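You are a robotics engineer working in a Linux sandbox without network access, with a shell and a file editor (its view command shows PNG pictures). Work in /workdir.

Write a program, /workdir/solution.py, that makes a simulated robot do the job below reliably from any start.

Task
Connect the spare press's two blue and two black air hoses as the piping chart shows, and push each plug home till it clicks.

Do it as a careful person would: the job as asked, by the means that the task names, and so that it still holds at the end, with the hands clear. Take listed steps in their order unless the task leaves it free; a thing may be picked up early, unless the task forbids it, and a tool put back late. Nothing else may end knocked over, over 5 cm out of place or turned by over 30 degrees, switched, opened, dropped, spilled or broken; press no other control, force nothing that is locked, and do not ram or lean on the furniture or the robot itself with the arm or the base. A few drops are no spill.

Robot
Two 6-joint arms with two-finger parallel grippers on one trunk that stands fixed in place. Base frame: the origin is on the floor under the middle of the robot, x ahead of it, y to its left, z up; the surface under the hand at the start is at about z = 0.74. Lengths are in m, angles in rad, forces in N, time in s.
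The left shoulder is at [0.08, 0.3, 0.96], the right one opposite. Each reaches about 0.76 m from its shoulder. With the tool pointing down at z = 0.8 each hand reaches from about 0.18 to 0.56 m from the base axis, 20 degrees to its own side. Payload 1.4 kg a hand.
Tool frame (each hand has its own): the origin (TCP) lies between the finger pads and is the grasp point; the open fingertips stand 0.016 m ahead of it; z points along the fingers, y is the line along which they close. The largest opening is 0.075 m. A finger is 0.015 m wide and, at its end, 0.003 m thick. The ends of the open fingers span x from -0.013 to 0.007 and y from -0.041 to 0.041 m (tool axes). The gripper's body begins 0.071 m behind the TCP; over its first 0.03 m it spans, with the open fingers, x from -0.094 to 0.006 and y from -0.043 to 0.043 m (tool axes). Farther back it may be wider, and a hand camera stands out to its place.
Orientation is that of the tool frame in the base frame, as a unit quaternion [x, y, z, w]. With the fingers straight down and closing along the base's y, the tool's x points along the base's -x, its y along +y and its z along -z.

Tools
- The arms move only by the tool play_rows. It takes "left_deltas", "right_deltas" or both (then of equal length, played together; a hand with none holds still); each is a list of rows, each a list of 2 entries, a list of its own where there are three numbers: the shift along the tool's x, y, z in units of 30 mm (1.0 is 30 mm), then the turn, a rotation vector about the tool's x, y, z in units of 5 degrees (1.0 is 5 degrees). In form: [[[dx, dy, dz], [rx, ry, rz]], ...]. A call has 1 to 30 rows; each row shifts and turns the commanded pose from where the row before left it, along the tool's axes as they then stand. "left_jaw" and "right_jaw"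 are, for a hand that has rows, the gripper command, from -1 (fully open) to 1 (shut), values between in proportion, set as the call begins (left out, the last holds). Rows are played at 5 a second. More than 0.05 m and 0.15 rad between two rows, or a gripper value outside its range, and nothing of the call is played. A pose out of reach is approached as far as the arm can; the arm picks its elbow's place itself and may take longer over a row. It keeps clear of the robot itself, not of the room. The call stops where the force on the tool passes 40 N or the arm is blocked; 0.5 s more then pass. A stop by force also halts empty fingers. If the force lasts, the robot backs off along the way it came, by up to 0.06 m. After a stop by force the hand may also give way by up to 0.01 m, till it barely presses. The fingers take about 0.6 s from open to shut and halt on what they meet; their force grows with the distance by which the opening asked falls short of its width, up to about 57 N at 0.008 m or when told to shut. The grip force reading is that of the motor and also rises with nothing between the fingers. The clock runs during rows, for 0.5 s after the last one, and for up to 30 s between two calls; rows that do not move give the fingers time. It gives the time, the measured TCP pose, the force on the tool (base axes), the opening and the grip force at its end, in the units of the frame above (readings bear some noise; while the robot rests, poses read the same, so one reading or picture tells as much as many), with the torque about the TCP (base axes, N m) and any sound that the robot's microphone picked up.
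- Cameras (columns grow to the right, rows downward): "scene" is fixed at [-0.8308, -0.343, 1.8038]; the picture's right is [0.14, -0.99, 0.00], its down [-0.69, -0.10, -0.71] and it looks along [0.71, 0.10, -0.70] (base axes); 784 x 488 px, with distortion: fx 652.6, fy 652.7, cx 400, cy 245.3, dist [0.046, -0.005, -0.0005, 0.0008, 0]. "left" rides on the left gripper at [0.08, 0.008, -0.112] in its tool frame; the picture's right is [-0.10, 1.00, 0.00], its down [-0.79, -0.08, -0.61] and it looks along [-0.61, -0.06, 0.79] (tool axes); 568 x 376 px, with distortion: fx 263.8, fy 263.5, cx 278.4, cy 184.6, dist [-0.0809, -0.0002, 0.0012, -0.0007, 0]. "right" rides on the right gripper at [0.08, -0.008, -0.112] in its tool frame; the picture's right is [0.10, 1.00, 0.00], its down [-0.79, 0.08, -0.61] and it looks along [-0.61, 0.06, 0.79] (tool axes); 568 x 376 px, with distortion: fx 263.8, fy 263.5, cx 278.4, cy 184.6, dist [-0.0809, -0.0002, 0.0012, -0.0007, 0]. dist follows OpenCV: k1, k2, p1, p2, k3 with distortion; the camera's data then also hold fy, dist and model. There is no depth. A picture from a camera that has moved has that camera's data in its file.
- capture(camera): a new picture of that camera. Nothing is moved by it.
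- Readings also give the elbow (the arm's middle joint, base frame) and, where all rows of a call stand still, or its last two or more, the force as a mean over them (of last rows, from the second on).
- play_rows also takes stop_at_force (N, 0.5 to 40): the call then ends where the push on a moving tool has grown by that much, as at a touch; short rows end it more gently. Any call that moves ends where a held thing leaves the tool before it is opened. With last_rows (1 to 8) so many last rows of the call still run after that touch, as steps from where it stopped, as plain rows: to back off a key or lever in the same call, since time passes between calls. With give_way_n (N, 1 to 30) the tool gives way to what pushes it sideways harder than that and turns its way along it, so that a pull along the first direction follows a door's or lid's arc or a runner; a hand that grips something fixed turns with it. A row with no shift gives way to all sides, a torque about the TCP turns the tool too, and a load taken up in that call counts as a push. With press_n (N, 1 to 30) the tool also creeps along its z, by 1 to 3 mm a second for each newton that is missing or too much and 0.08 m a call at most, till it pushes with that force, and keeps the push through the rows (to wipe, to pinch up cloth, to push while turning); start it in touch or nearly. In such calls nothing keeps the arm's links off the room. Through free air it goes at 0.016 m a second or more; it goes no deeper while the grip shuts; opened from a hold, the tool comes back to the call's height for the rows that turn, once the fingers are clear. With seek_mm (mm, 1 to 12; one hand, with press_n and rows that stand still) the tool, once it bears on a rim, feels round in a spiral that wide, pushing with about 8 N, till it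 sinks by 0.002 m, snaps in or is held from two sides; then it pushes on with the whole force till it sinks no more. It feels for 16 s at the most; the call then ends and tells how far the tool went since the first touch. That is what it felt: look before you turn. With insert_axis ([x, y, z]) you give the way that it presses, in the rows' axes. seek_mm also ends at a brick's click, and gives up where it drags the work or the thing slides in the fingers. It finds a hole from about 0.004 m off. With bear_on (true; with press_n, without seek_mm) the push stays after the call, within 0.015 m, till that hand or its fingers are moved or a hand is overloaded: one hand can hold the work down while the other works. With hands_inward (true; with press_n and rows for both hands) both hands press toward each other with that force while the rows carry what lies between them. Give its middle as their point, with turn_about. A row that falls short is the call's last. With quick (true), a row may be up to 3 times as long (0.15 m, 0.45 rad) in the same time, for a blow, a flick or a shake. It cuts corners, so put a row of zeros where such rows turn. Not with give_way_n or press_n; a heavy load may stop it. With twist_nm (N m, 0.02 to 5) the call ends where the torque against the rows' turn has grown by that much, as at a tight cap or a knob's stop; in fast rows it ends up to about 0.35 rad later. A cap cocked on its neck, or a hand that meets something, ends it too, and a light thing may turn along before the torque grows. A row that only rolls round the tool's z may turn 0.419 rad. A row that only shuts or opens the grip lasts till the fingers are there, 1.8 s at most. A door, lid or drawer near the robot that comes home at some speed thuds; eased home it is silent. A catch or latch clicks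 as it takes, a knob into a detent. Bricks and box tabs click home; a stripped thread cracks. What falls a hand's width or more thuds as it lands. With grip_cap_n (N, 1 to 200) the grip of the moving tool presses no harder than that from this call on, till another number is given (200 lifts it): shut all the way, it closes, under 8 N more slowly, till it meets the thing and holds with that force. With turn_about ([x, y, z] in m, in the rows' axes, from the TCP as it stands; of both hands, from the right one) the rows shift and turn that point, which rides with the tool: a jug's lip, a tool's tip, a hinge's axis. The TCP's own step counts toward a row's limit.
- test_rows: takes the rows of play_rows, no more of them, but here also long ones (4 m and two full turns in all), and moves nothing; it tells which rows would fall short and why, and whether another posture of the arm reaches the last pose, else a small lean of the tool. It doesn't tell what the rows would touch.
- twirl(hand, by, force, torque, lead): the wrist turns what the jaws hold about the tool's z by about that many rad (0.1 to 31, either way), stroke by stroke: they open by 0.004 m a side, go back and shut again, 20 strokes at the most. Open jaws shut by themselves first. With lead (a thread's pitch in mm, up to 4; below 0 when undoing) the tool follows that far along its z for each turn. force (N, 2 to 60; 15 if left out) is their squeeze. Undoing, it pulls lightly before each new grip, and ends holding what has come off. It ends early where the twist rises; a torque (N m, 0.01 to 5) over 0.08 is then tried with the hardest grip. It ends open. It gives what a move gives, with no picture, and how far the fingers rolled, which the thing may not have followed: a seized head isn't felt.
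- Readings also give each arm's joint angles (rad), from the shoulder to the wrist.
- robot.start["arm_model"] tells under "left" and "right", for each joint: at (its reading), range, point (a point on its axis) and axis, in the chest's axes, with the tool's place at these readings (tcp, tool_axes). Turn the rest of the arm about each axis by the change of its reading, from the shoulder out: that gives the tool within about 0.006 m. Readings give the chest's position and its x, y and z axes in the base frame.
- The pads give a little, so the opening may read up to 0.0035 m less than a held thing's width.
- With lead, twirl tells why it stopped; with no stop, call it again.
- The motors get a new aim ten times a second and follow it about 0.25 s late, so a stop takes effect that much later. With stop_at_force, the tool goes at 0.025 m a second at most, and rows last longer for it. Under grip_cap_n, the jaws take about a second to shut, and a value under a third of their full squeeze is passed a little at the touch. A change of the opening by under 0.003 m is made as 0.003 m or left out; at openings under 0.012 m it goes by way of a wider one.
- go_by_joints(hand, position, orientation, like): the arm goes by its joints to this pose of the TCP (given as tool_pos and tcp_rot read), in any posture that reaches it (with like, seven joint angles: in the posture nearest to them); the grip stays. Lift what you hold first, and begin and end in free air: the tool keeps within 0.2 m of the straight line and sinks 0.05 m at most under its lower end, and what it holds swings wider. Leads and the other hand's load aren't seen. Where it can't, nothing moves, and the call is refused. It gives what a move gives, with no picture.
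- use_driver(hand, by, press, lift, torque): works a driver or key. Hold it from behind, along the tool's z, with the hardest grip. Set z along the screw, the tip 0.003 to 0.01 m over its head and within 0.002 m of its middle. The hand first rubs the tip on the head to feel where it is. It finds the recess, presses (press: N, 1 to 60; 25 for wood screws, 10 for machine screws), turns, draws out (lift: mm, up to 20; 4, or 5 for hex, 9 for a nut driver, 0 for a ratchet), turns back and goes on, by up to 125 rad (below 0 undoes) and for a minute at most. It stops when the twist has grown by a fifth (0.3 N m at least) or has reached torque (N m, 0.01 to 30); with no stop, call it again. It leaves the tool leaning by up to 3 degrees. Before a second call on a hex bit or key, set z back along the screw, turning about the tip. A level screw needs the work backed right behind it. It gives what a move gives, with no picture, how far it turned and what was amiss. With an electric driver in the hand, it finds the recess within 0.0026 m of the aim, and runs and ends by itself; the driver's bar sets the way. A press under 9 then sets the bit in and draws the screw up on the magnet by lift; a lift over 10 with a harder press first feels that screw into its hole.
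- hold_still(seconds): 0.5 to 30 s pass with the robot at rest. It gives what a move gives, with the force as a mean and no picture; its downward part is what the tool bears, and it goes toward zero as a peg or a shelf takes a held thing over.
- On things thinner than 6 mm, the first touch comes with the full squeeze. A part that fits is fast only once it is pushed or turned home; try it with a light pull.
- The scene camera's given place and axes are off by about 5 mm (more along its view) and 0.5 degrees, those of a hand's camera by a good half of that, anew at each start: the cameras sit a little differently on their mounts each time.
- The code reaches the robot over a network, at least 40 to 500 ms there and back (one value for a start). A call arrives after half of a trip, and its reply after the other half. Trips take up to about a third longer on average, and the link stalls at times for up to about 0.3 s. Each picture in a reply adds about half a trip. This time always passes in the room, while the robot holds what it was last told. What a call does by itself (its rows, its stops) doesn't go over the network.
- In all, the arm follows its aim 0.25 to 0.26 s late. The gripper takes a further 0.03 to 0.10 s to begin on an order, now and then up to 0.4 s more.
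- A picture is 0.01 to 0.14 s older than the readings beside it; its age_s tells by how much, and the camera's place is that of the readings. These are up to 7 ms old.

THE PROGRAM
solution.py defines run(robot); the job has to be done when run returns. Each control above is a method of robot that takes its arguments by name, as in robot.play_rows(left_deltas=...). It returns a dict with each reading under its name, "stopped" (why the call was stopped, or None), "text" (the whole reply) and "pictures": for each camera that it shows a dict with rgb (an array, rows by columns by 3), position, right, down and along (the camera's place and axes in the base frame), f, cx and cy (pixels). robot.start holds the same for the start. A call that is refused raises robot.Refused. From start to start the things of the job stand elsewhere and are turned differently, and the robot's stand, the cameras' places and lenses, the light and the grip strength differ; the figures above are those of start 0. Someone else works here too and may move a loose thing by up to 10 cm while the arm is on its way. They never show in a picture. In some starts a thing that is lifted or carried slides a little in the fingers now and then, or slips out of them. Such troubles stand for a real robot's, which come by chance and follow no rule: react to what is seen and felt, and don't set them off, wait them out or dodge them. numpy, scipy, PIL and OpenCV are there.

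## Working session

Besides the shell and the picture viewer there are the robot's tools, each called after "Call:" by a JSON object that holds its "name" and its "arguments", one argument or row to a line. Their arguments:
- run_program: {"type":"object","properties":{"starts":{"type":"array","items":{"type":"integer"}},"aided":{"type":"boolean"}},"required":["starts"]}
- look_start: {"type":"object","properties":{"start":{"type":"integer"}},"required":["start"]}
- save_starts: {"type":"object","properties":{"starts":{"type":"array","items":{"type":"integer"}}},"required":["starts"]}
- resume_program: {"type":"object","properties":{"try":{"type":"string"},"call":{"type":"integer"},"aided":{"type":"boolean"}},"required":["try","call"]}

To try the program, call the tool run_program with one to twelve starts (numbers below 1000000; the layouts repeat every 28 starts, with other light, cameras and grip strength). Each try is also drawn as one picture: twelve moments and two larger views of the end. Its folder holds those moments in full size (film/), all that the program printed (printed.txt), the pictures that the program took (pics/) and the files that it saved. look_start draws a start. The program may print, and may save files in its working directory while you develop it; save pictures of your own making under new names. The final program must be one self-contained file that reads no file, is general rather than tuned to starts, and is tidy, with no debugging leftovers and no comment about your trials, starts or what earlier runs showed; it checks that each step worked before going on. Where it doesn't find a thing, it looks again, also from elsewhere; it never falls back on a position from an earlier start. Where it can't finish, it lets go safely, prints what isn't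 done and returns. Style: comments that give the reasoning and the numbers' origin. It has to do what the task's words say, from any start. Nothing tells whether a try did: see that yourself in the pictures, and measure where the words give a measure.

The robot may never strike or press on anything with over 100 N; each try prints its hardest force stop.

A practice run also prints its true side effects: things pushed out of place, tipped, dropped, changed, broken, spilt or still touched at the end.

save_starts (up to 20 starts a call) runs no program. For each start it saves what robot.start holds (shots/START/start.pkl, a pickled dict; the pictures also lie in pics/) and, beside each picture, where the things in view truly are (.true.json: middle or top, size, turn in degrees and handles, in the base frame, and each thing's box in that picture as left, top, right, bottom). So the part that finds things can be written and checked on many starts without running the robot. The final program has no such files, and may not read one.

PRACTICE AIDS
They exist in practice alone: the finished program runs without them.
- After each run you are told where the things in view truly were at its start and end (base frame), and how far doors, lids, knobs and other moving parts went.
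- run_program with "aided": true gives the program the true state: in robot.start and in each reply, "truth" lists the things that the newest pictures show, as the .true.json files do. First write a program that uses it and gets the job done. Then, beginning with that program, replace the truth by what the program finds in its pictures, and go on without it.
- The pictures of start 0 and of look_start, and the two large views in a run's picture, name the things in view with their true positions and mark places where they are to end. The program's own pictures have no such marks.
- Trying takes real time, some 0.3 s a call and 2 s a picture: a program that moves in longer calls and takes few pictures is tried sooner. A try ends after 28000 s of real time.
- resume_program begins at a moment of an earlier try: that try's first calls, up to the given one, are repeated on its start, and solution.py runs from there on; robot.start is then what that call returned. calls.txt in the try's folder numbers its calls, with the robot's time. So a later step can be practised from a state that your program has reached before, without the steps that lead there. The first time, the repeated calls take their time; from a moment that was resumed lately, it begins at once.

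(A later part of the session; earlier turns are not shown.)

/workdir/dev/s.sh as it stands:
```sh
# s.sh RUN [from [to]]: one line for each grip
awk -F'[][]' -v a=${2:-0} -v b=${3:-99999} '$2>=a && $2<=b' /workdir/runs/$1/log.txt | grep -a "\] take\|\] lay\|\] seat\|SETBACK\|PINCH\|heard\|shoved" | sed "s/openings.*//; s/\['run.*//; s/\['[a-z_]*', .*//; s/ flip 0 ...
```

```bash
cd /workdir; ls; ls runs | tail -8; wc -l src/*; sh dev/s.sh 049_start18
```

```text
dev
pics
runs
shots
solution.py
src
start0
048_start24
048_start8
049_start14
049_start16
049_start17
049_start18
049_start49
049_start52
   163 src/10_kin.py
   172 src/20_cam.py
   139 src/30_press.py
   180 src/35_plug.py
   183 src/40_arm.py
   324 src/50_bench.py
   190 src/60_plan.py
   357 src/65_hands.py
   390 src/70_job.py
  2098 total

[37] take blue (265,-124,-144) right p18 c0.74 | lay (280,38,-90) PULL 0.19
[139] shoved RIGHT A 0.03 F 23.9579
[145] take black (-377,-40,-21) right p12 c0.39 | lay (399,-45,-45) 
[216] take black (239,-69,45) right p12 c0.50 | !! does not show in the fingers  | lay (359,-39,14) low
[271] take black (350,-46,15) right p12 c0.07 | seat RIGHT B | snap
[326] take black (345,-199,-62) right p6 c0.46 | seat 4 | snap
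[384] take black (-414,15,-10) right p24 c0.49 | !! the fingers hold no plug, or more than one 
[442] take black (-404,12,-14) right p18 c0.33 | seat LEFT B | snap
[511] take black (-270,-134,45) right p12 c0.07 | seat 3 | snap
[565] take blue (272,-349,-160) right p12 c0.17 | lay (-319,-40,0) 
[649] take blue (-300,-249,37) right p-10 c0.19 | lay (-319,0,-15)  | thud
[699] take blue (-370,-166,14) right p12 c0.08 | seat LEFT A | snap
[758] take blue (-255,-292,157) right p24 roll 10 c0.05 | PINCH 0.17 | lay (-275,-236,104) DRAG
[824] take blue (-335,-137,43) right p12 c0.02 | seat 1 | snap
[886] take blue (157,-182,169) right flip 1 p-10 roll 10 c0.57 | lay (397,-79,14) 
[934] take blue (427,-37,76) right flip 1 p12 c0.06 | lay (397,0,14) 
[990] take blue (399,1,-9) right p12 c0.10 | lay (280,-80,-15) 
[1040] take blue (270,-92,-14) right p12 c0.59 | seat RIGHT A | !! the press is not where it was  | lay (319,-80,-14) low
[1104] take blue (316,-90,-29) right p12 c0.07 | seat RIGHT A | snap
[1169] take blue (390,-181,-77) right p6 c0.00 | seat 2 | snap
```

```bash
cd /workdir; cat src/70_job.py
```

```text
# ---------------------------------------------------------------- the job

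MOST_SETBACKS, MOST_MOVES, MOST_PULLS = 16, 24, 4  # a job without trouble takes 2 to 6 moves
MOST_SHIFT = 0.04  # the press may be moved by 5 cm, and seating the plugs may add a little


def viewpoint(hand, place, height=0.96, turn=0.0, pitch=0.0):
    """A tool frame from which the camera has the place on the table above the fingers in its picture."""
    x, y = place[:2] - arm_base(hand)[:2]
    return from_polar(hand, np.array([np.clip(np.arctan2(y, x), -2.3, 2.3), np.clip(np.hypot(x, y) - 0.02, 0.24, 0.43),
                                      height, turn, pitch, 0.0]))


class Job:
    def __init__(self, robot):
        self.bench = Bench(robot)
        self.last_end = {}  # for each colour, the end of the press toward which a hose was moved last
        self.moves = dict.fromkeys(PORT_U, 0)  # how often a plug has been laid ready for each port
        self.calibrated, self.pulls = False, 0
        self.setbacks = dict.fromkeys(COLOURS, 0)
        self.stale = None  # the points of the table that want a new look; None for all

    def calibrate_cameras(self):
        for arm in self.bench.arms.values():
            arm.mount, _ = fit_mount(arm.look(), arm.given_mount)

    def find_press(self):
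        bench = self.bench
        for bearing in (None, -30, 40, 0, 75, -55):
            for hand, arm in bench.arms.items():
                if bearing is not None:
                    bench.use(hand)
                    bench.travel(arm, from_polar(hand, np.array([bearing * DEG * SIDE[hand], 0.25, 0.99, 0, 0, 0])), 0.02)
                if bench.look(arm, search=True).view is not None:
                    return
        raise Setback('the press is nowhere to be seen')

    def calibrate_arms(self):
        bench = self.bench
        for hand in sorted(SIDE, key=lambda hand: np.linalg.norm(bench.place[:2] - arm_base(hand)[:2])):
            if np.linalg.norm(bench.place[:2] - arm_base(hand)[:2]) < 0.62:
                arm = bench.use(hand)
                for u, height, turn, pitch in ((-0.1, 0.95, 0, 0), (0, 0.92, 30, 10), (0.1, 0.95, 0, 0), (0, 0.92, -30, 0)):
                    bench.travel(arm, viewpoint(hand, apply(bench.press, (u, -0.03, 0)), height, turn * DEG, pitch * DEG), 0.02)
                    bench.look(arm, search=True)
        bench.chart = bench.press

    def zone(self, us, vs):
        """Points that cover that part of the table, in the press's frame."""
        u, v = np.meshgrid(np.arange(min(us), max(us) + MM, 0.025), np.arange(min(vs), max(vs) + MM, 0.025))
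        X = apply(self.bench.press, np.c_[u.ravel(), v.ravel(), np.full(u.size, LYING_Z - TABLE)])
        return X[self.bench.room(X) > 0]

    def scan(self, X):
        """Looks at the points from above, each time from where most of the rest shows."""
        bench, views = self.bench, []
        if not len(X):
            return
        for hand, arm in bench.arms.items():
            poses = from_polar(hand, np.array([(SIDE[hand] * bearing * DEG, distance, 0.96, turn * DEG, 0, 0) for bearing in range(-60, 136, 15)
                                               for distance in (0.23, 0.3, 0.37, 0.44) for turn in (-60, 0, 60)]))
            for pose in poses[(bench.clearance(hand, poses, 0.02) > 0.04) & (poses[:, 1, 3] * SIDE[hand] > -0.05)]:
                camera = pose @ arm.mount
                # A plug has to show as a whole.
                shown = np.linalg.norm(X - camera[:3, 3], axis=1) < 0.45
                for d in patch((-20, 20), (-20, 20)):
                    shown &= bench.in_sight(arm.shot, X + d, camera)
                views.append((arm, pose, shown))
        rest = np.ones(len(X), bool)
        while True:
            arm, pose, shown = max(views, key=lambda view: (view[2] & rest).mean() / (1 + np.linalg.norm(view[0].pose[:3, 3] - view[1][:3, 3])))
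            if (shown & rest).mean() <= 0.015:
                return
            bench.travel(bench.use(arm.hand), pose, 0.02)
            bench.look(arm)
            rest &= ~shown

    def choose(self, plugs, port, direct, anchor):
        """The best way to bring one of the plugs nearer to the port: a grip, and where to lay it, or None to seat it."""
        bench, options, grips = self.bench, [], []
        ways, side = seaters(bench, port) if direct else {}, np.sign(PORT_U[port])
        for plug in plugs:
            path, bend = bench.trace(plug)
            # Once this plug is seated, the other has to lie beyond the press's end, where the hand has room.
            # It does if the hose bends that way and is drawn in from there. Each move in vain makes that count less.
            u, v, _ = apply(inverse(bench.press), path[-1]) - mouth(port) + [0, LEG, 0]
            fuss = 0 if anchor else np.clip(9 - 1.5 * self.moves[port], 0, 6)
            inward, inside = fuss * (bend == side), fuss * rescale(np.arctan2(side * u, v), 42 * DEG, 24 * DEG)
            if not any(np.linalg.norm(other.place - path[-1]) < 0.04 for other in bench.loose if other.colour == plug.colour):
                inside = fuss  # the other plug is out of sight
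            # A plug that is turned far while its hose stays lying throws a loop in it.
            coiled = fuss * rescale(np.arccos(unit(plug.pose[:3, 0]) @ bench.press[:3, 1]), 75 * DEG, 105 * DEG)
            for grip, cost in grips_for(bench, plug):
                grips.append((cost + 0.5 * inward, grip, bend))
                if (grip.hand, grip.pitch) in ways and not grip.flip and not grip.roll:
                    options.append((cost + ways[grip.hand, grip.pitch] + max(inward, inside, coiled), grip, None))
        if min((cost for cost, _, _ in grips), default=np.inf) > 2 * REGRIP:
            hoses = [bench.trace(plug) for plug in plugs]
            if anchor and not plugs:  # the loose end is out of sight, so the hose is followed from its port
                seated = bench.press @ port_frame(anchor, HOME)
                seated[2, 3] = LYING_Z
                hoses = [(bench.trace(Stretch(COLOUR_OF[port], seated, 0, 0))[0][::-1], 0)]
            grips += [(cost + REGRIP + 20 * (HOSE_LENGTH - stretch.slack), grip, bend) for path, bend in hoses
                      for stretch in bench.stretches(COLOUR_OF[port], path) for grip, cost in grips_for(bench, stretch)]
        if min((cost for cost, _, _ in options), default=np.inf) > REGRIP:
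            best = {(grip.hand, grip.flip, bend): (cost, grip) for cost, grip, bend in sorted(grips, key=lambda item: -item[0])}
            spots = {bend: Spots(bench, bend, anchor) for _, _, bend in best}
            for (_, _, bend), (cost, grip) in best.items():
                spot, more = spots[bend].best(grip, port)
                options.append((cost + more, grip, spot))
        if not options or not np.isfinite(min(option[0] for option in options)):
            raise Setback('no plug can be taken')
        return min(options, key=lambda option: option[0])[1:]

    def bring(self, plugs, port, direct=False, anchor=None):
        """Moves one of the plugs toward the port, and with direct into it, if that suits. anchor holds its other end."""
        bench = self.bench
        grip, spot = self.choose(plugs, port, direct, anchor)
        handling, before = Handling(bench, grip), grip.plug.place
        try:
            if grip.plug.back:
                handling.pinch()
            else:
                handling.take()
            if spot is None:
                handling.seat(port)
            else:
                self.moves[port] += 1
                if anchor and grip.plug.back:
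                    handling.drag(spot)
                else:
                    handling.lay(spot, anchor is None)
        except Setback:
            bench.failed.append(grip)
            handling.give_up(anchor)
            raise
        X = self.zone((-0.56, 0.56), (-0.4, 0.16))
        after = apply(bench.press, mouth(port)) if spot is None else spot[:3, 3]
        self.stale = X[(np.linalg.norm(X - before, axis=1) < 0.17) | (np.linalg.norm(X - after, axis=1) < 0.3)]

    def free_hose(self):
        """Pulls at a hose that runs under the press. Returns False if there is none."""
        bench, options = self.bench, []
        for plug in bench.loose:
            u, v, _ = apply(inverse(bench.press), bench.trace(plug)[0]).T
            under = (np.abs(u) < PLATE_U) & (np.abs(v) < PLATE_V)
            if not under.any():
                continue
            side, i = np.sign(u[0]), under.argmax()
            # It is pulled along the press's length, since across that the press would ride along on the hose.
            # Once most of it is out, only the corner is left on it.
            if side * u[0] < PLATE_U + PULL:
                pulls = [(0, (side * (PLATE_U + 0.07), v[under].max() - 0.025), PULL)]
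            else:
                pulls = [(slant, (u[i], v[i]) + (0.008 * i - 0.02) * np.array([side * np.cos(slant), -np.sin(slant)]), 0.1)
                         for slant in np.array([35, 50, 65]) * DEG]
            for slant, place, length in pulls:
                start = bench.press @ frame(spin(2, np.arccos(side) - side * slant), (*place, LYING_Z - TABLE))
                for grip, cost in grips_for(bench, plug):
                    poses = shifted(grip.frame(start), np.outer((0, length), start[:3, 0]) + 0.025 * UP)
                    ends = tightness(bench.clearance(grip.hand, poses, 0.014)) + strain(bench.arms[grip.hand].angles(poses), 0.3)
                    # The outer leg comes first: drawn across it, the inner one would jam.
                    options.append((cost + ends.max() - 60 * (side * u[i] + v[i]) - slant, grip, start, length))
        cost, grip, start, length = min(options, key=lambda option: option[0], default=(np.inf, None, None, None))
        if cost == np.inf:
            return False
        self.pulls += 1
        handling = Handling(bench, grip)
        try:
            handling.take()
            handling.draw_out(start, length)
        except Setback:
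            bench.failed.append(grip)
            handling.give_up(None)
            raise
        bench.doubt_press(0.005)
        X = self.zone((-0.56, 0.56), (-0.4, 0.16))
        self.scan(X[np.linalg.norm(X - start[:3, 3], axis=1) < 0.27])
        return True

    def room_wanted(self):
        """How far each end of the press should go back for the hand to fit between the ports and the platform."""
        bench, start = self.bench, self.bench.place
        ports = [port for port in PORT_U if port not in bench.plugged]
        best = -np.inf, None
        for left, right in sorted(np.ndindex(9, 9), key=lambda steps: sum(steps) + max(steps)):
            left, right = 0.006 * left, 0.006 * right
            moved = bench.chart @ frame(spin(2, (right - left) / 0.36), (0, (left + right) / 2, 0))
            if left + right > 2 * MOST_SHIFT:
                continue
            bench.place = np.r_[moved[:2, 3], heading_of(moved[:3, 0])]
            room = min(max(seat_room(bench, hand, port, SEAT_PITCHES[1]) for hand in SIDE) for port in ports)
            best = max(best, (room, (left, right)))
            if room > 0.011:
                break
        bench.place = start
        return best[1]

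    def shove(self, port, distance):
        """Slides one end of the press back, with the side of the shut fingers against that port's fitting."""
        bench, way, options = self.bench, self.bench.press[:3, 1], []
        for hand in SIDE:
            for facing in (1, -1):
                point = np.array([-3, 4.5 * facing, 6]) * MM
                for pitch in (0.0, 12 * DEG, -8 * DEG):
                    R = attitude(heading_of(facing * bench.press[:3, 0]), pitch)
                    line = frame(R, apply(bench.press, mouth(port)) - R @ point)
                    q = bench.arms[hand].angles(shifted(line, distance * way))
                    room = bench.clearance(hand, shifted(line, np.outer([-0.012], way)), SHUT, port)[0]
                    if room > 0.002 and joint_room(q) > 0:
                        aim = q + jacobian(hand, q, point).T @ way * 24 / STIFFNESS
                        options.append((min(room, 0.012) * 40 + min(joint_room(aim), 0.4) - abs(pitch), hand, line, point))
        if not options:
            raise Setback('the press cannot be reached')
        _, hand, line, point = max(options, key=lambda option: option[0])
        arm, near = bench.use(hand), -0.009 * way
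        bench.travel(arm, shifted(line, near + 0.06 * UP), SHUT)
        before = bench.press
        bench.look(arm)
        line = bench.press @ inverse(before) @ line
        arm.follow([shifted(line, near + z * UP) for z in (0.03, 0.012)], 0.012)
        arm.settle(shifted(line, near), 1.5 * MM)
        arm.follow([line], 0.012, free=False)
        for force in (4, 9):
            arm.push(line, point, force * way)
        start = last = way @ apply(arm.pose, point)
        for _ in range(30):  # the force eases off as the press moves, or it would run on
            arm.push(line, point, force * way)
            now = way @ apply(arm.pose, point)
            moved = now - start - 0.25 * MM * (force - 9)  # so much the arm gives, unread
            if moved > distance - 5 * MM or force > 26:
                break
            force, last = force + 1.2 - 0.16 * (now - last) / MM - 0.6 * (moved > 3 * MM), now
        arm.relax()
        arm.follow([shifted(arm.pose, -0.012 * way), shifted(arm.pose, -0.012 * way + 0.05 * UP)], 0.012, free=False)
        bench.press_slid(port, max(moved, 0))
        self.stale = self.zone((-0.3, 0.3), (-0.1, 0.16))
        self.look_at_press(arm, PORT_U[port] / 2)

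    def look_at_press(self, arm, u=0.0):
        bench = self.bench
        for turn in (0, 30, -30):
            bench.travel(arm, viewpoint(arm.hand, apply(bench.press, (u, -0.03, 0)), 0.95, turn * DEG), 0.02)
            if bench.look(arm, search=True).view is not None:
                return
        raise Setback('the press is out of sight')

    def make_room(self):
        bench, wanted = self.bench, np.array(self.room_wanted())
        for _ in range(8):
            now = inverse(bench.chart) @ bench.press
            short = wanted - apply(now, [(-0.18, 0, 0), (0.18, 0, 0)])[:, 1]
            room = min(max(seat_room(bench, hand, port, SEAT_PITCHES[1]) for hand in SIDE) for port in PORT_U)
            spare = MOST_SHIFT - np.linalg.norm(now[:2, 3])
            if room > 0.009 or short.max() < 0.003 or spare < 0.004:
                return
            self.shove(('LEFT A', 'RIGHT A')[short.argmax()], min(short.max() + 0.004, 0.03, spare / 0.5))

    def across(self, plug):
        return apply(inverse(self.bench.press), plug.place)[0]

    def separate(self, colour, plugs):
        """Works toward having one hose of the colour at each end of the press. Returns False if that is so.

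        There is then no doubt which plugs belong together, and no hose has to be dragged past the ports.
        """
        ports = {np.sign(PORT_U[outer]): outer for kind, outer, _ in HOSES if kind == colour}
        ends = {side: [plug for plug in plugs if side * self.across(plug) > 0] for side in ports}
        full = max(ports, key=lambda side: (len(ends[side]), side != self.last_end.get(colour)))
        many, few = ends[full], ends[-full]
        gap, a, b = min(((np.linalg.norm(a.place - b.place), a, b) for a in many for b in few),
                        key=lambda pair: pair[0], default=(np.inf, None, None))
        if not few:
            chosen, end = many, -full
        elif len(many) > 2:
            chosen, end = few + [min(many, key=lambda plug: np.linalg.norm(plug.bend - b.bend))], -full
        elif gap < (0.2 if len(plugs) == 4 else 0.3):
            chosen, end = ([a], full) if abs(self.across(a)) < abs(self.across(b)) else (few, -full)
        else:
            return False
        self.last_end[colour] = end
        self.bring(chosen, ports[end])
        return True

    def step(self, colour):
        """Does the next thing that is wanted for the hoses of that colour."""
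        bench = self.bench
        plugs = [plug for plug in bench.loose if plug.colour == colour]
        hoses = [ports for kind, *ports in HOSES if kind == colour and not bench.plugged.issuperset(ports)]
        # A hose that is begun comes first, and then the one that was moved last, as it lies on top.
        ports = min(hoses, key=lambda ports: (bench.plugged.isdisjoint(ports), np.sign(PORT_U[ports[0]]) != self.last_end.get(colour)))
        # The outer port comes first, so that the other plug trails on the open table beyond the press's end.
        port, other = sorted(ports, key=lambda port: port in bench.plugged)
        if other in bench.plugged:
            bend = apply(bench.press, mouth(other) - [0, LEG, 0])
            mates = [plug for plug in plugs if len(hoses) == 1 or np.linalg.norm(plug.bend - bend) < 0.24
                     or self.across(plug) * np.sign(PORT_U[other]) > 0.1]
            self.bring(sorted(mates, key=lambda plug: np.linalg.norm(plug.bend - bend))[:1], port, True, other)
        elif len(hoses) == 1:
            self.bring(plugs, port, True)
        elif not self.separate(colour, plugs):
            self.bring([plug for plug in plugs if self.across(plug) * PORT_U[port] > 0], port, True)

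    def inspect(self):
        """Looks the ports over, and takes up again any that twice shows empty and never plugged."""
        bench, empty = self.bench, dict.fromkeys(self.bench.plugged, 0)
        for arm in bench.arms.values():
            arm.pops = 0
        for u, turn in ((-0.09, 0), (0.09, 0), (-0.14, 30), (0.14, -30), (0, 0)):
            if not empty:
                return
            place = apply(bench.press, (u, -0.06, 0))
            arm = bench.use(min(SIDE, key=lambda hand: np.linalg.norm(place - arm_base(hand))))
            bench.travel(arm, viewpoint(arm.hand, place, 0.95, turn * DEG), 0.02)
            shot = bench.look(arm)
            for port in list(empty):
                verdict = shows_plug(shot, port, COLOUR_OF[port])
                empty[port] += verdict is not None
                if verdict:
                    del empty[port]
        bench.plugged -= {port for port, count in empty.items() if count > 1}

    def survey(self, colour):
        """Looks again where things may have moved, and after a setback all over, farther out too if a plug is missing."""
        bench = self.bench
        if self.stale is not None:
            self.scan(self.stale)
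            return
        self.scan(self.zone((-0.52, 0.52), (-0.36, 0.12)))
        if sum(plug.colour == colour for plug in bench.loose) < bench.unplugged(colour):
            X = self.zone((-0.66, 0.66), (-0.52, 0.24))
            u, v, _ = apply(inverse(bench.press), X).T
            table = np.maximum(bench.ground['table'], 1 - bench.ground['seen'])
            self.scan(X[((np.abs(u) > 0.52) | (np.abs(v + 0.12) > 0.24)) & (blur(table, 8)[cells_of(X)] > 0.5)])

    def prepare(self):
        if not self.calibrated:
            self.calibrate_cameras()
            self.find_press()
            self.calibrate_arms()
            self.calibrated = True
        self.scan(self.zone((-0.52, 0.52), (-0.36, 0.12)))
        while self.pulls < MOST_PULLS and self.free_hose():
            pass
        self.stale = []
        self.make_room()

    def work(self):
        """Goes on from a fresh look after each setback, till the job is done or there is no hope of it."""
        bench, prepared = self.bench, False
        while sum(self.setbacks.values()) < MOST_SETBACKS and sum(self.moves.values()) < MOST_MOVES:
            # Black comes first, as its ports lie between the blue ones; but a colour that gives trouble waits.
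            wanted = {COLOUR_OF[port] for port in PORT_U if port not in bench.plugged}
            colour = min(wanted or COLOURS, key=lambda colour: (self.setbacks[colour] // 5, colour != 'black'))
            try:
                if not prepared:
                    self.prepare()
                    prepared = True
                if any(arm.pops for arm in bench.arms.values()):
                    self.inspect()
                    raise Setback('a plug was heard to pop out')
                if wanted:
                    self.survey(colour)
                    self.step(colour)
                else:
                    self.inspect()
                    if len(bench.plugged) == len(PORT_U):
                        return
                    raise Setback('a plug has come out')
            except Setback as why:
                print(f'Setback: {why}')
                self.setbacks[colour] += 1
                self.stale = None

    def finish(self):
        for arm in self.bench.arms.values():
            try:
                self.bench.park(arm)
            except Setback as why:
                print(f'The {arm.hand} arm could not be parked: {why}')
        missing = [f'{colour} plug in port {port}' for port, colour in COLOUR_OF.items() if port not in self.bench.plugged]
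        print('Not done: ' + ', '.join(missing) if missing else 'All eight plugs have clicked home.')


def run(robot):
    job = Job(robot)
    job.work()
    job.finish()
```

```bash
cd /workdir; cat src/65_hands.py
```

```text
# ---------------------------------------------------------------- handling a plug

HIGH_Z, LOW_Z = 1.03, 0.84  # at the first a hose hangs clear of the table, at the second it trails on it
ROCKING = np.array([0, 1, 2, 3, 2, 1, 0, -1, -2, -3, -2, -1, 0]) / 3  # up and down once, in 2.6 s
LOOKS_FARTHER = 2.3 * MM  # than it is: light and blur make a held plug look thin


class Handling:
    """One hand's dealings with one plug."""

    def __init__(self, bench, grip):
        self.bench, self.grip, self.colour = bench, grip, grip.plug.colour
        self.arm = bench.use(grip.hand)
        self.marks = None  # how the held plug showed when it was taken
        self.seen = np.eye(4)  # the press as the last picture had it, relative to the running estimate
        self.blind = False  # whether the platform hides the port

    def sight(self, known, within):
        """Looks for the plug again. Returns it with its frame fitted finely, and whether it showed."""
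        shot = self.bench.look(self.arm)
        close = [plug for plug in self.bench.loose if plug.colour == self.colour and plug.pose[:3, 0] @ known.pose[:3, 0] > 0.7
                 and np.linalg.norm(plug.place - known.place) < within and plug.shot is shot]
        if not close and behind_platform(known.pose, shot.pose):
            return known, True
        plug = min(close, key=lambda plug: np.linalg.norm(plug.place - known.place), default=known)
        pose, found = fit_plug(shot, self.colour, shot.pose, plug.pose, LYING, (4, 3, 2, 1.5) if close else (9, 6, 4, 3, 2, 1.5))
        if found > 0.4:
            plug.pose = pose
        return plug, bool(close) or found > 0.4

    def touch_down(self, goal):
        """Lowers the hand in small steps till it no longer follows. Returns whether it has met something."""
        arm = self.arm
        for height in np.arange(4, -22, -3.5) * MM:
            for down in (0, 2.5, 5):  # friction alone may hold it up against a few newtons
                before = arm.pose[2, 3]
                arm.follow([shifted(goal, height * UP)], 0.012, free=False, down=down)
                if before - arm.pose[2, 3] > (1.2 + 0.3 * bool(down)) * MM or arm.pose[2, 3] < goal[2, 3] + height + 2.5 * MM:
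                    break
            else:
                arm.follow([shifted(goal, (height + MM) * UP)], 0.012, free=False)
                return True
        return False

    def take(self):
        bench, arm, grip = self.bench, self.arm, self.grip
        plug = grip.plug
        bench.travel(arm, shifted(grip.frame(plug.pose), HOVER * UP), 0.03)
        plug, showed = self.sight(plug, 0.035)
        if not showed:
            raise Setback('the plug is not where it was')
        grip.plug = plug
        opening, aside = plug.faces[0] - plug.faces[1], np.mean(plug.faces)
        goal = grip.frame(plug.pose, aside)
        if bench.clearance(arm.hand, goal[None], opening)[0] < MM:
            raise Setback('there is no room for the hand')
        arm.follow([shifted(goal, 0.045 * UP), shifted(goal, 0.024 * UP)], 0.015, opening)
        plug, _ = self.sight(plug, 0.015)
        for attempt in range(4):
            if attempt:
                arm.follow([shifted(arm.pose, 0.016 * UP)], 0.012)
            goal = grip.frame(plug.pose, aside)
            arm.settle(shifted(goal, 0.016 * UP), 1.2 * MM)
            arm.follow([shifted(goal, 0.008 * UP)], 0.012, free=False)
            if not self.touch_down(goal):
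                raise Setback('the fingers find no table')
            if bench.room(arm.pose[:3, 3] - 0.01 * UP) > 0.012:
                bench.touched_table(arm, grip.plug.crowding < 0.25)
            plug, _ = self.sight(plug, 0.015)
            miss = untwist(inverse(arm.pose) @ grip.frame(plug.pose, aside))
            if abs(miss[3]) < 2.5 * MM and abs(miss[4]) < 4 * MM and abs(miss[2]) < 10 * DEG:
                break
        bench.forget_hose(plug)
        # The plug lies on what the fingertips rest on, which may be other hoses.
        ray = unit(plug.place - (arm.pose @ arm.mount)[:3, 3])
        guess = inverse(arm.pose) @ shifted(plug.pose, ray / ray[2] * (lowest_tip(arm.pose, arm.opening) - TABLE))
        arm.grip(SHUT)
        # The pads centre the plug and turn it along themselves.
        along = unit(guess[:3, 0] * [1, 0, 1])
        across = np.array([0, np.sign(guess[1, 1]), 0])
        arm.held = frame(np.c_[along, across, np.cross(along, across)], guess[:3, 3] * [1, 0, 1])
        if not self.holds:
            raise Setback('the fingers hold no plug, or more than one')
        arm.follow([shifted(arm.pose, z * UP) for z in (0.015, 0.04)], 0.012)
        if behind_platform(arm.pose @ arm.held, arm.pose @ arm.mount):
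            arm.follow([shifted(arm.pose, 0.04 * UP)], 0.012)
        shot = arm.look()  # out of the hand's deep shadow
        arm.held, found = fit_plug(shot, self.colour, arm.mount, arm.held, PINCHED)
        if found < 0.35:
            raise Setback('the plug does not show in the fingers')
        # Among other hoses it may have lain higher or lower than the fingertips told. Its size in the picture
        # tells its distance only roughly, but shows a gross error.
        by_size = fit_plug(shot, self.colour, arm.mount, arm.held, UNSURE)[0]
        farther = self.ray @ (by_size - arm.held)[:3, 3] - LOOKS_FARTHER
        if abs(farther) > (3.5 if grip.plug.crowding > 0.6 else 7) * MM:
            arm.held = shifted(arm.held, farther * self.ray)
        self.note_hold(shot)

    def pinch(self):
        """Takes the hose itself, where its plug is out of the fingers' reach."""
        bench, arm, grip = self.bench, self.arm, self.grip
        pose, offsets = grip.plug.pose, np.arange(-16, 17)
        bench.travel(arm, shifted(grip.frame(pose), HOVER * UP), 0.026)
        for height in (0.03, 0.012):
            shot = arm.look()
            across = apply(pose, patch(range(-20, 1, 4), offsets) - 3 * MM * UP)
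            shown = sample(shot.maps[self.colour], shot.project(across)).reshape(-1, len(offsets)).mean(0)
            shown = ndimage.uniform_filter1d(shown, 5)
            if shown.max() < 0.25:
                raise Setback('the hose is not where it was')
            pose = pose @ frame(np.eye(3), (0, offsets[np.argmax(shown - 0.02 * np.abs(offsets))] * MM, 0))
            arm.settle(shifted(grip.frame(pose), height * UP), 2 * MM)
        self.touch_down(grip.frame(pose))
        arm.grip(SHUT)
        arm.held = usual_hold(grip.flip, grip.pitch)
        if not self.holds:
            raise Setback('the fingers hold no hose, or more than one')

    @property
    def holds(self):
        """Whether the fingers stand as far apart as one plug or one hose is thick, less what the pads give."""
        return 0.002 < self.arm.opening < 0.0085 if self.grip.plug.back else 0.0095 < self.arm.opening < 0.016

    @property
    def ray(self):
        """From the camera toward the held plug, in tool axes."""
        return unit((self.arm.held - self.arm.mount)[:3, 3])

    @property
    def tip(self):
        return apply(self.arm.held, (TIP, 0, 0))

    @property
    def covers_nose(self):
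        """Whether the fingers would meet the fitting, which reaches 3.7 mm above the axis where they lie."""
        edge = apply(inverse(self.arm.held), FINGER[:4, [2, 1, 0]] * [1, 0, 1])
        return np.interp(3.7 * MM, edge[:, 2], edge[:, 0]) > TIP - HOME - 0.5 * MM

    def note_hold(self, shot):
        self.marks = landmarks(shot, self.colour, inverse(self.arm.held) @ self.arm.mount)

    def check_hold(self, shot):
        """Allows for it if the plug has slid in the fingers.

        What lies behind it may mimic one of its edges, so the collar and both flanks have to agree.
        """
        arm = self.arm
        if not self.holds:
            raise Setback('the plug has slipped out')
        if not behind_platform(arm.pose @ arm.held, arm.pose @ arm.mount):
            ahead, *wider = landmarks(shot, self.colour, inverse(arm.held) @ arm.mount) - self.marks
            if abs(ahead) > 1.2 and (-np.sign(ahead) * np.array(wider) > 0.4).all():
                along = unit(np.cross(np.cross(self.ray, arm.held[:3, 0]), self.ray))
                arm.held = shifted(arm.held, along * ahead / shot.focal[1] * np.linalg.norm((arm.held - arm.mount)[:3, 3]))

    def release(self):
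        arm = self.arm
        arm.relax()
        arm.grip(max(arm.opening, 0.012) + 0.011)
        arm.held = None
        arm.follow([shifted(arm.pose, z * UP) for z in (0.01, 0.025, 0.05)], 0.015, free=False)

    def lay(self, spot, high=True):
        """Lays the hose down with the plug at that frame, drawing it in so that the rest trails behind."""
        bench, arm = self.bench, self.arm
        goal = self.grip.frame(spot)
        runs = shifted(goal, np.array([-back * spot[:3, 0] + z * UP for back, z in ((0.1, 0.17), (0.09, 0.09), (0.06, 0.04), (0.02, 0.02))]))
        for _ in range(5):  # a shorter run, where the hand has no room for all of it
            tight = bench.clearance(arm.hand, runs, 0.014) < 0.012
            runs[:, :2, 3] += 0.4 * tight.any() * (goal[:2, 3] - runs[:, :2, 3])
        bench.travel(arm, runs[0], None, HIGH_Z if high else LOW_Z, 0.03 if high else 0.11, 0.03)
        if not self.holds:
            raise Setback('the plug has slipped out')
        arm.follow([*runs[1:], shifted(goal, 0.01 * UP)], 0.015)
        self.touch_down(goal)
        self.release()

    def drag(self, spot):
        """Draws a pinched hose, whose other end is seated, to that frame on a low and straight way, or till it is taut."""
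        arm = self.arm
        for pose in drag_way(arm.pose, self.grip.frame(spot)):
            arm.follow([pose], 0.012, free=False)
            if np.linalg.norm((pose - arm.pose)[:3, 3]) > 0.025:  # about 4 N
                break
        arm.relax()
        self.touch_down(shifted(arm.pose, (self.grip.frame(spot) - arm.pose)[2, 3] * UP))
        self.release()

    def draw_out(self, start, length):
        """Takes the plug to that frame, pulls it that far straight on with as much force as it takes, and lets go."""
        arm, way, force = self.arm, start[:3, 0], 4
        line = shifted(self.grip.frame(start), 0.025 * UP)
        arm.follow([between(arm.pose, line, share) for share in (0.3, 0.6, 1)], 0.015, free=False)
        last = 0
        for _ in range(40):
            stopped = arm.push(line, self.tip, force * way)
            now = way @ (apply(arm.pose, self.tip) - apply(line, self.tip))
            if now > length or force > 23 or stopped or not self.holds:
                break
            force, last = max(force + 2 - 0.2 * (now - last) / MM, 4), now
        arm.relax()
        self.touch_down(shifted(line, now * way - 0.025 * UP))
        self.release()

    def depth(self, port, free=True, search=False):
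        """The held plug's tip relative to the port's mouth, and the press's frame.

        That is the one of a new picture, or, where the platform hides the port, of the last that showed it.
        """
        bench, arm = self.bench, self.arm
        self.blind = behind_platform(bench.press @ port_frame(port, 0), arm.pose @ arm.mount)
        if search or not self.blind:
            shot = bench.look(arm, search)
            if free:  # at the port, its ring spoils the plug's outline
                self.check_hold(shot)
            if shot.view is None and not search:
                raise Setback('the press is not where it was')
            self.seen = np.eye(4) if shot.view is None else inverse(bench.press) @ arm.pose @ arm.mount @ inverse(shot.view)
        press = bench.press @ self.seen
        return apply(inverse(press) @ arm.pose, self.tip) - mouth(port), press

    def line_at(self, port, press):
        """The tool's frame with the tip in the port's mouth, and the way in."""
        return press @ port_frame(port, 0) @ inverse(self.arm.held), press[:3, 1]

    def line_up(self, port, offset):
        """Brings the tip before the port by sight. Returns the tool's frame for the first touch, and the way in."""
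        arm = self.arm
        for depth, within in ((-0.005, 1.5 * MM), (-0.004, 0.7 * MM), (-0.003, 0.7 * MM), (-0.003, 1 * MM)):
            tip, press = self.depth(port, depth == -0.005)
            line, way = self.line_at(port, shifted(press, press[:3, :3] @ offset))
            if np.hypot(*(tip - offset)[::2]) < within and tip[1] > -0.0065 and depth > -0.005:
                break
            if self.covers_nose or self.bench.clearance(arm.hand, line[None], 0.014, port)[0] < -5 * MM:
                raise Setback('the plug sits badly in the fingers')
            arm.settle(shifted(line, depth * way), 0.5 * MM, self.tip, 3)
        return line, way

    def feed(self, line, way):
        """Moves along the line till the plug meets something. Returns how far its tip then is beside the line.

        A push through free air would swing the tip upward.
        """
        arm = self.arm
        for depth in np.arange(-1, 14, 2) * MM:
            goal = shifted(line, depth * way)
            arm.follow([goal], 0.012, free=False)
            miss = apply(goal, self.tip) - apply(arm.pose, self.tip)
            if way @ miss > 2.8 * MM or np.linalg.norm(np.cross(way, miss)) > 3 * MM:
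                break
        return np.linalg.norm(np.cross(way, miss))

    def rocking(self, port, angle):
        """Nods up and down by that angle, as far as the hand has room."""
        arm, nods = self.arm, ROCKING * angle
        room = self.bench.clearance(arm.hand, nodded(arm.pose, self.tip, self.bench.press[:3, 1], nods), 0.014, port)
        return nods[room > min(room[0], 0) - 2 * MM]

    def press_home(self, port, snaps, height):
        """Pushes ever harder till the plug snaps in. height is that of its tip while it is straight in the bore.

        A straight plug takes 16 to 18 N, and one cocked by 4 degrees more than the press stands at its ends.
        Its tilt is not known that well, so it is rocked up and down through the straight.
        """
        arm, force, lift, slides = self.arm, 15.0, -0.8, 0
        tip, press = self.depth(port, False)
        for angle in np.array([4.5, 4.5, 6, 7.5, 9, 9]) * DEG:
            if slides == 2 or abs(tip[0]) > 7 * MM or abs(tip[2]) > 10 * MM:
                return
            # A hand that sinks or rides up cocks the plug in the fingers, so that is countered.
            lift = np.clip(lift - 0.6 * (tip[2] - height) / MM, -4, 3)
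            (line, way), start = self.line_at(port, shifted(press, height * UP)), apply(arm.pose, self.tip)
            arm.push(line, self.tip, force * way + lift * UP, self.rocking(port, angle))
            slid = way @ (apply(arm.pose, self.tip) - start) - (arm.snaps > snaps) * HOME / 2
            if slid > 5 * MM:
                self.bench.press_slid(port, slid)
            if arm.snaps > snaps:
                return
            before, (tip, press) = apply(press, mouth(port)), self.depth(port, False)
            moved = way @ (apply(press, mouth(port)) - before) > 4 * MM
            force, slides = force + 1.15 * (not moved), slides + moved

    def approach(self, port):
        """Brings the plug down in front of the port, looking on the way."""
        bench, arm = self.bench, self.arm
        for _ in range(3):
            for gap in np.arange(12, 4, -1) * MM:
                goal = bench.press @ port_frame(port, -gap) @ inverse(arm.held)
                if bench.clearance(arm.hand, goal[None], 0.014, port)[0] > 0.008:
                    break
            bench.travel(arm, shifted(goal, 0.05 * UP), None, LOW_Z, 0.11, 0.025)
            tip, press = self.depth(port, search=True)
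            if arm.shot.view is not None and np.linalg.norm(tip - [0, -gap, 0.05]) < 0.025:
                break
        else:
            raise Setback('the port is not where it was')
        for height in (0.025, 0.0):
            above = press @ port_frame(port, -gap) @ inverse(arm.held)
            arm.follow([shifted(above, (height + 0.012) * UP), shifted(above, height * UP)], 0.012)
            if height:
                _, press = self.depth(port)

    def seat(self, port):
        bench, arm = self.bench, self.arm
        self.approach(port)
        snaps = arm.snaps
        for offset in np.array([(0, 0, 0), (0, 0, 0), (0, 0, -2.5), (0, 0, 2.5), (2, 0, 0), (-2, 0, 0)]) * MM:
            line, way = self.line_up(port, offset)
            tips, entered = [], False
            try:
                if self.feed(line, way) < 3 * MM:
                    entered = True
                    for force, nods in ((4, (0,)), (11, self.rocking(port, 2.5 * DEG))):
                        arm.push(line, self.tip, force * way, nods)
                        tips.append(self.depth(port, False)[0])
                    # In the bore it gains 1.6 to 4 mm between these pushes, on the rim 0.6 mm at most.
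                    # The joints' readings add what the arm bends.
                    entered = tips[1][1] - tips[0][1] > (3 if self.blind else 1.3) * MM
                if entered:
                    self.press_home(port, snaps, np.clip(tips[0][2], -1.5 * MM, 1.5 * MM))
            except Setback as why:
                print(why)
            if arm.snaps > snaps:
                bench.plugged.add(port)
                self.release()
                return
            arm.relax()
            for _ in range(1 + entered):
                arm.follow([shifted(arm.pose, -0.007 * way)], 0.012, free=False)
            if entered:
                break  # the plug has turned in the fingers, so it is gripped anew
            if tips:  # it stood on the port's rim, which tells how far from the camera the tip really is
                ray = unit(self.tip - arm.mount[:3, 3])
                arm.held = shifted(arm.held, ray * np.clip(-tips[0][1] / (way @ arm.pose[:3, :3] @ ray), -0.01, 0.01))
                if not behind_platform(arm.pose @ arm.held, arm.pose @ arm.mount):
                    self.note_hold(arm.look())
        raise Setback(f'the plug does not go into port {port}')

    def give_up(self, anchor):
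        """After a setback: lays down a plug that is still held, where it can be taken again, and lifts the hand."""
        bench, arm, grip = self.bench, self.arm, self.grip
        arm.relax()
        if arm.held is not None and self.holds and arm.pose[2, 3] > TABLE + 0.03:
            spots = Spots(bench, 0, anchor)
            cost = spots.cost + spots.reach(grip.hand, grip.flip, grip.pitch, 15 * DEG)
            cost = cost + 6 * np.linalg.norm(spots.frames[:, :3, 3] - grip.plug.place, axis=1)
            cost = cost + np.abs(wrap(heading_of(spots.frames[:, :3, 0]) - heading_of(grip.plug.pose[:3, 0])))
            for spot in spots.frames[np.argsort(cost)[[0, 10, 40]]]:
                try:
                    return self.lay(spot, False)
                except Setback:
                    if not self.holds:
                        break
        if arm.held is not None or arm.pose[2, 3] < TRAVEL_Z:
            self.release()
```

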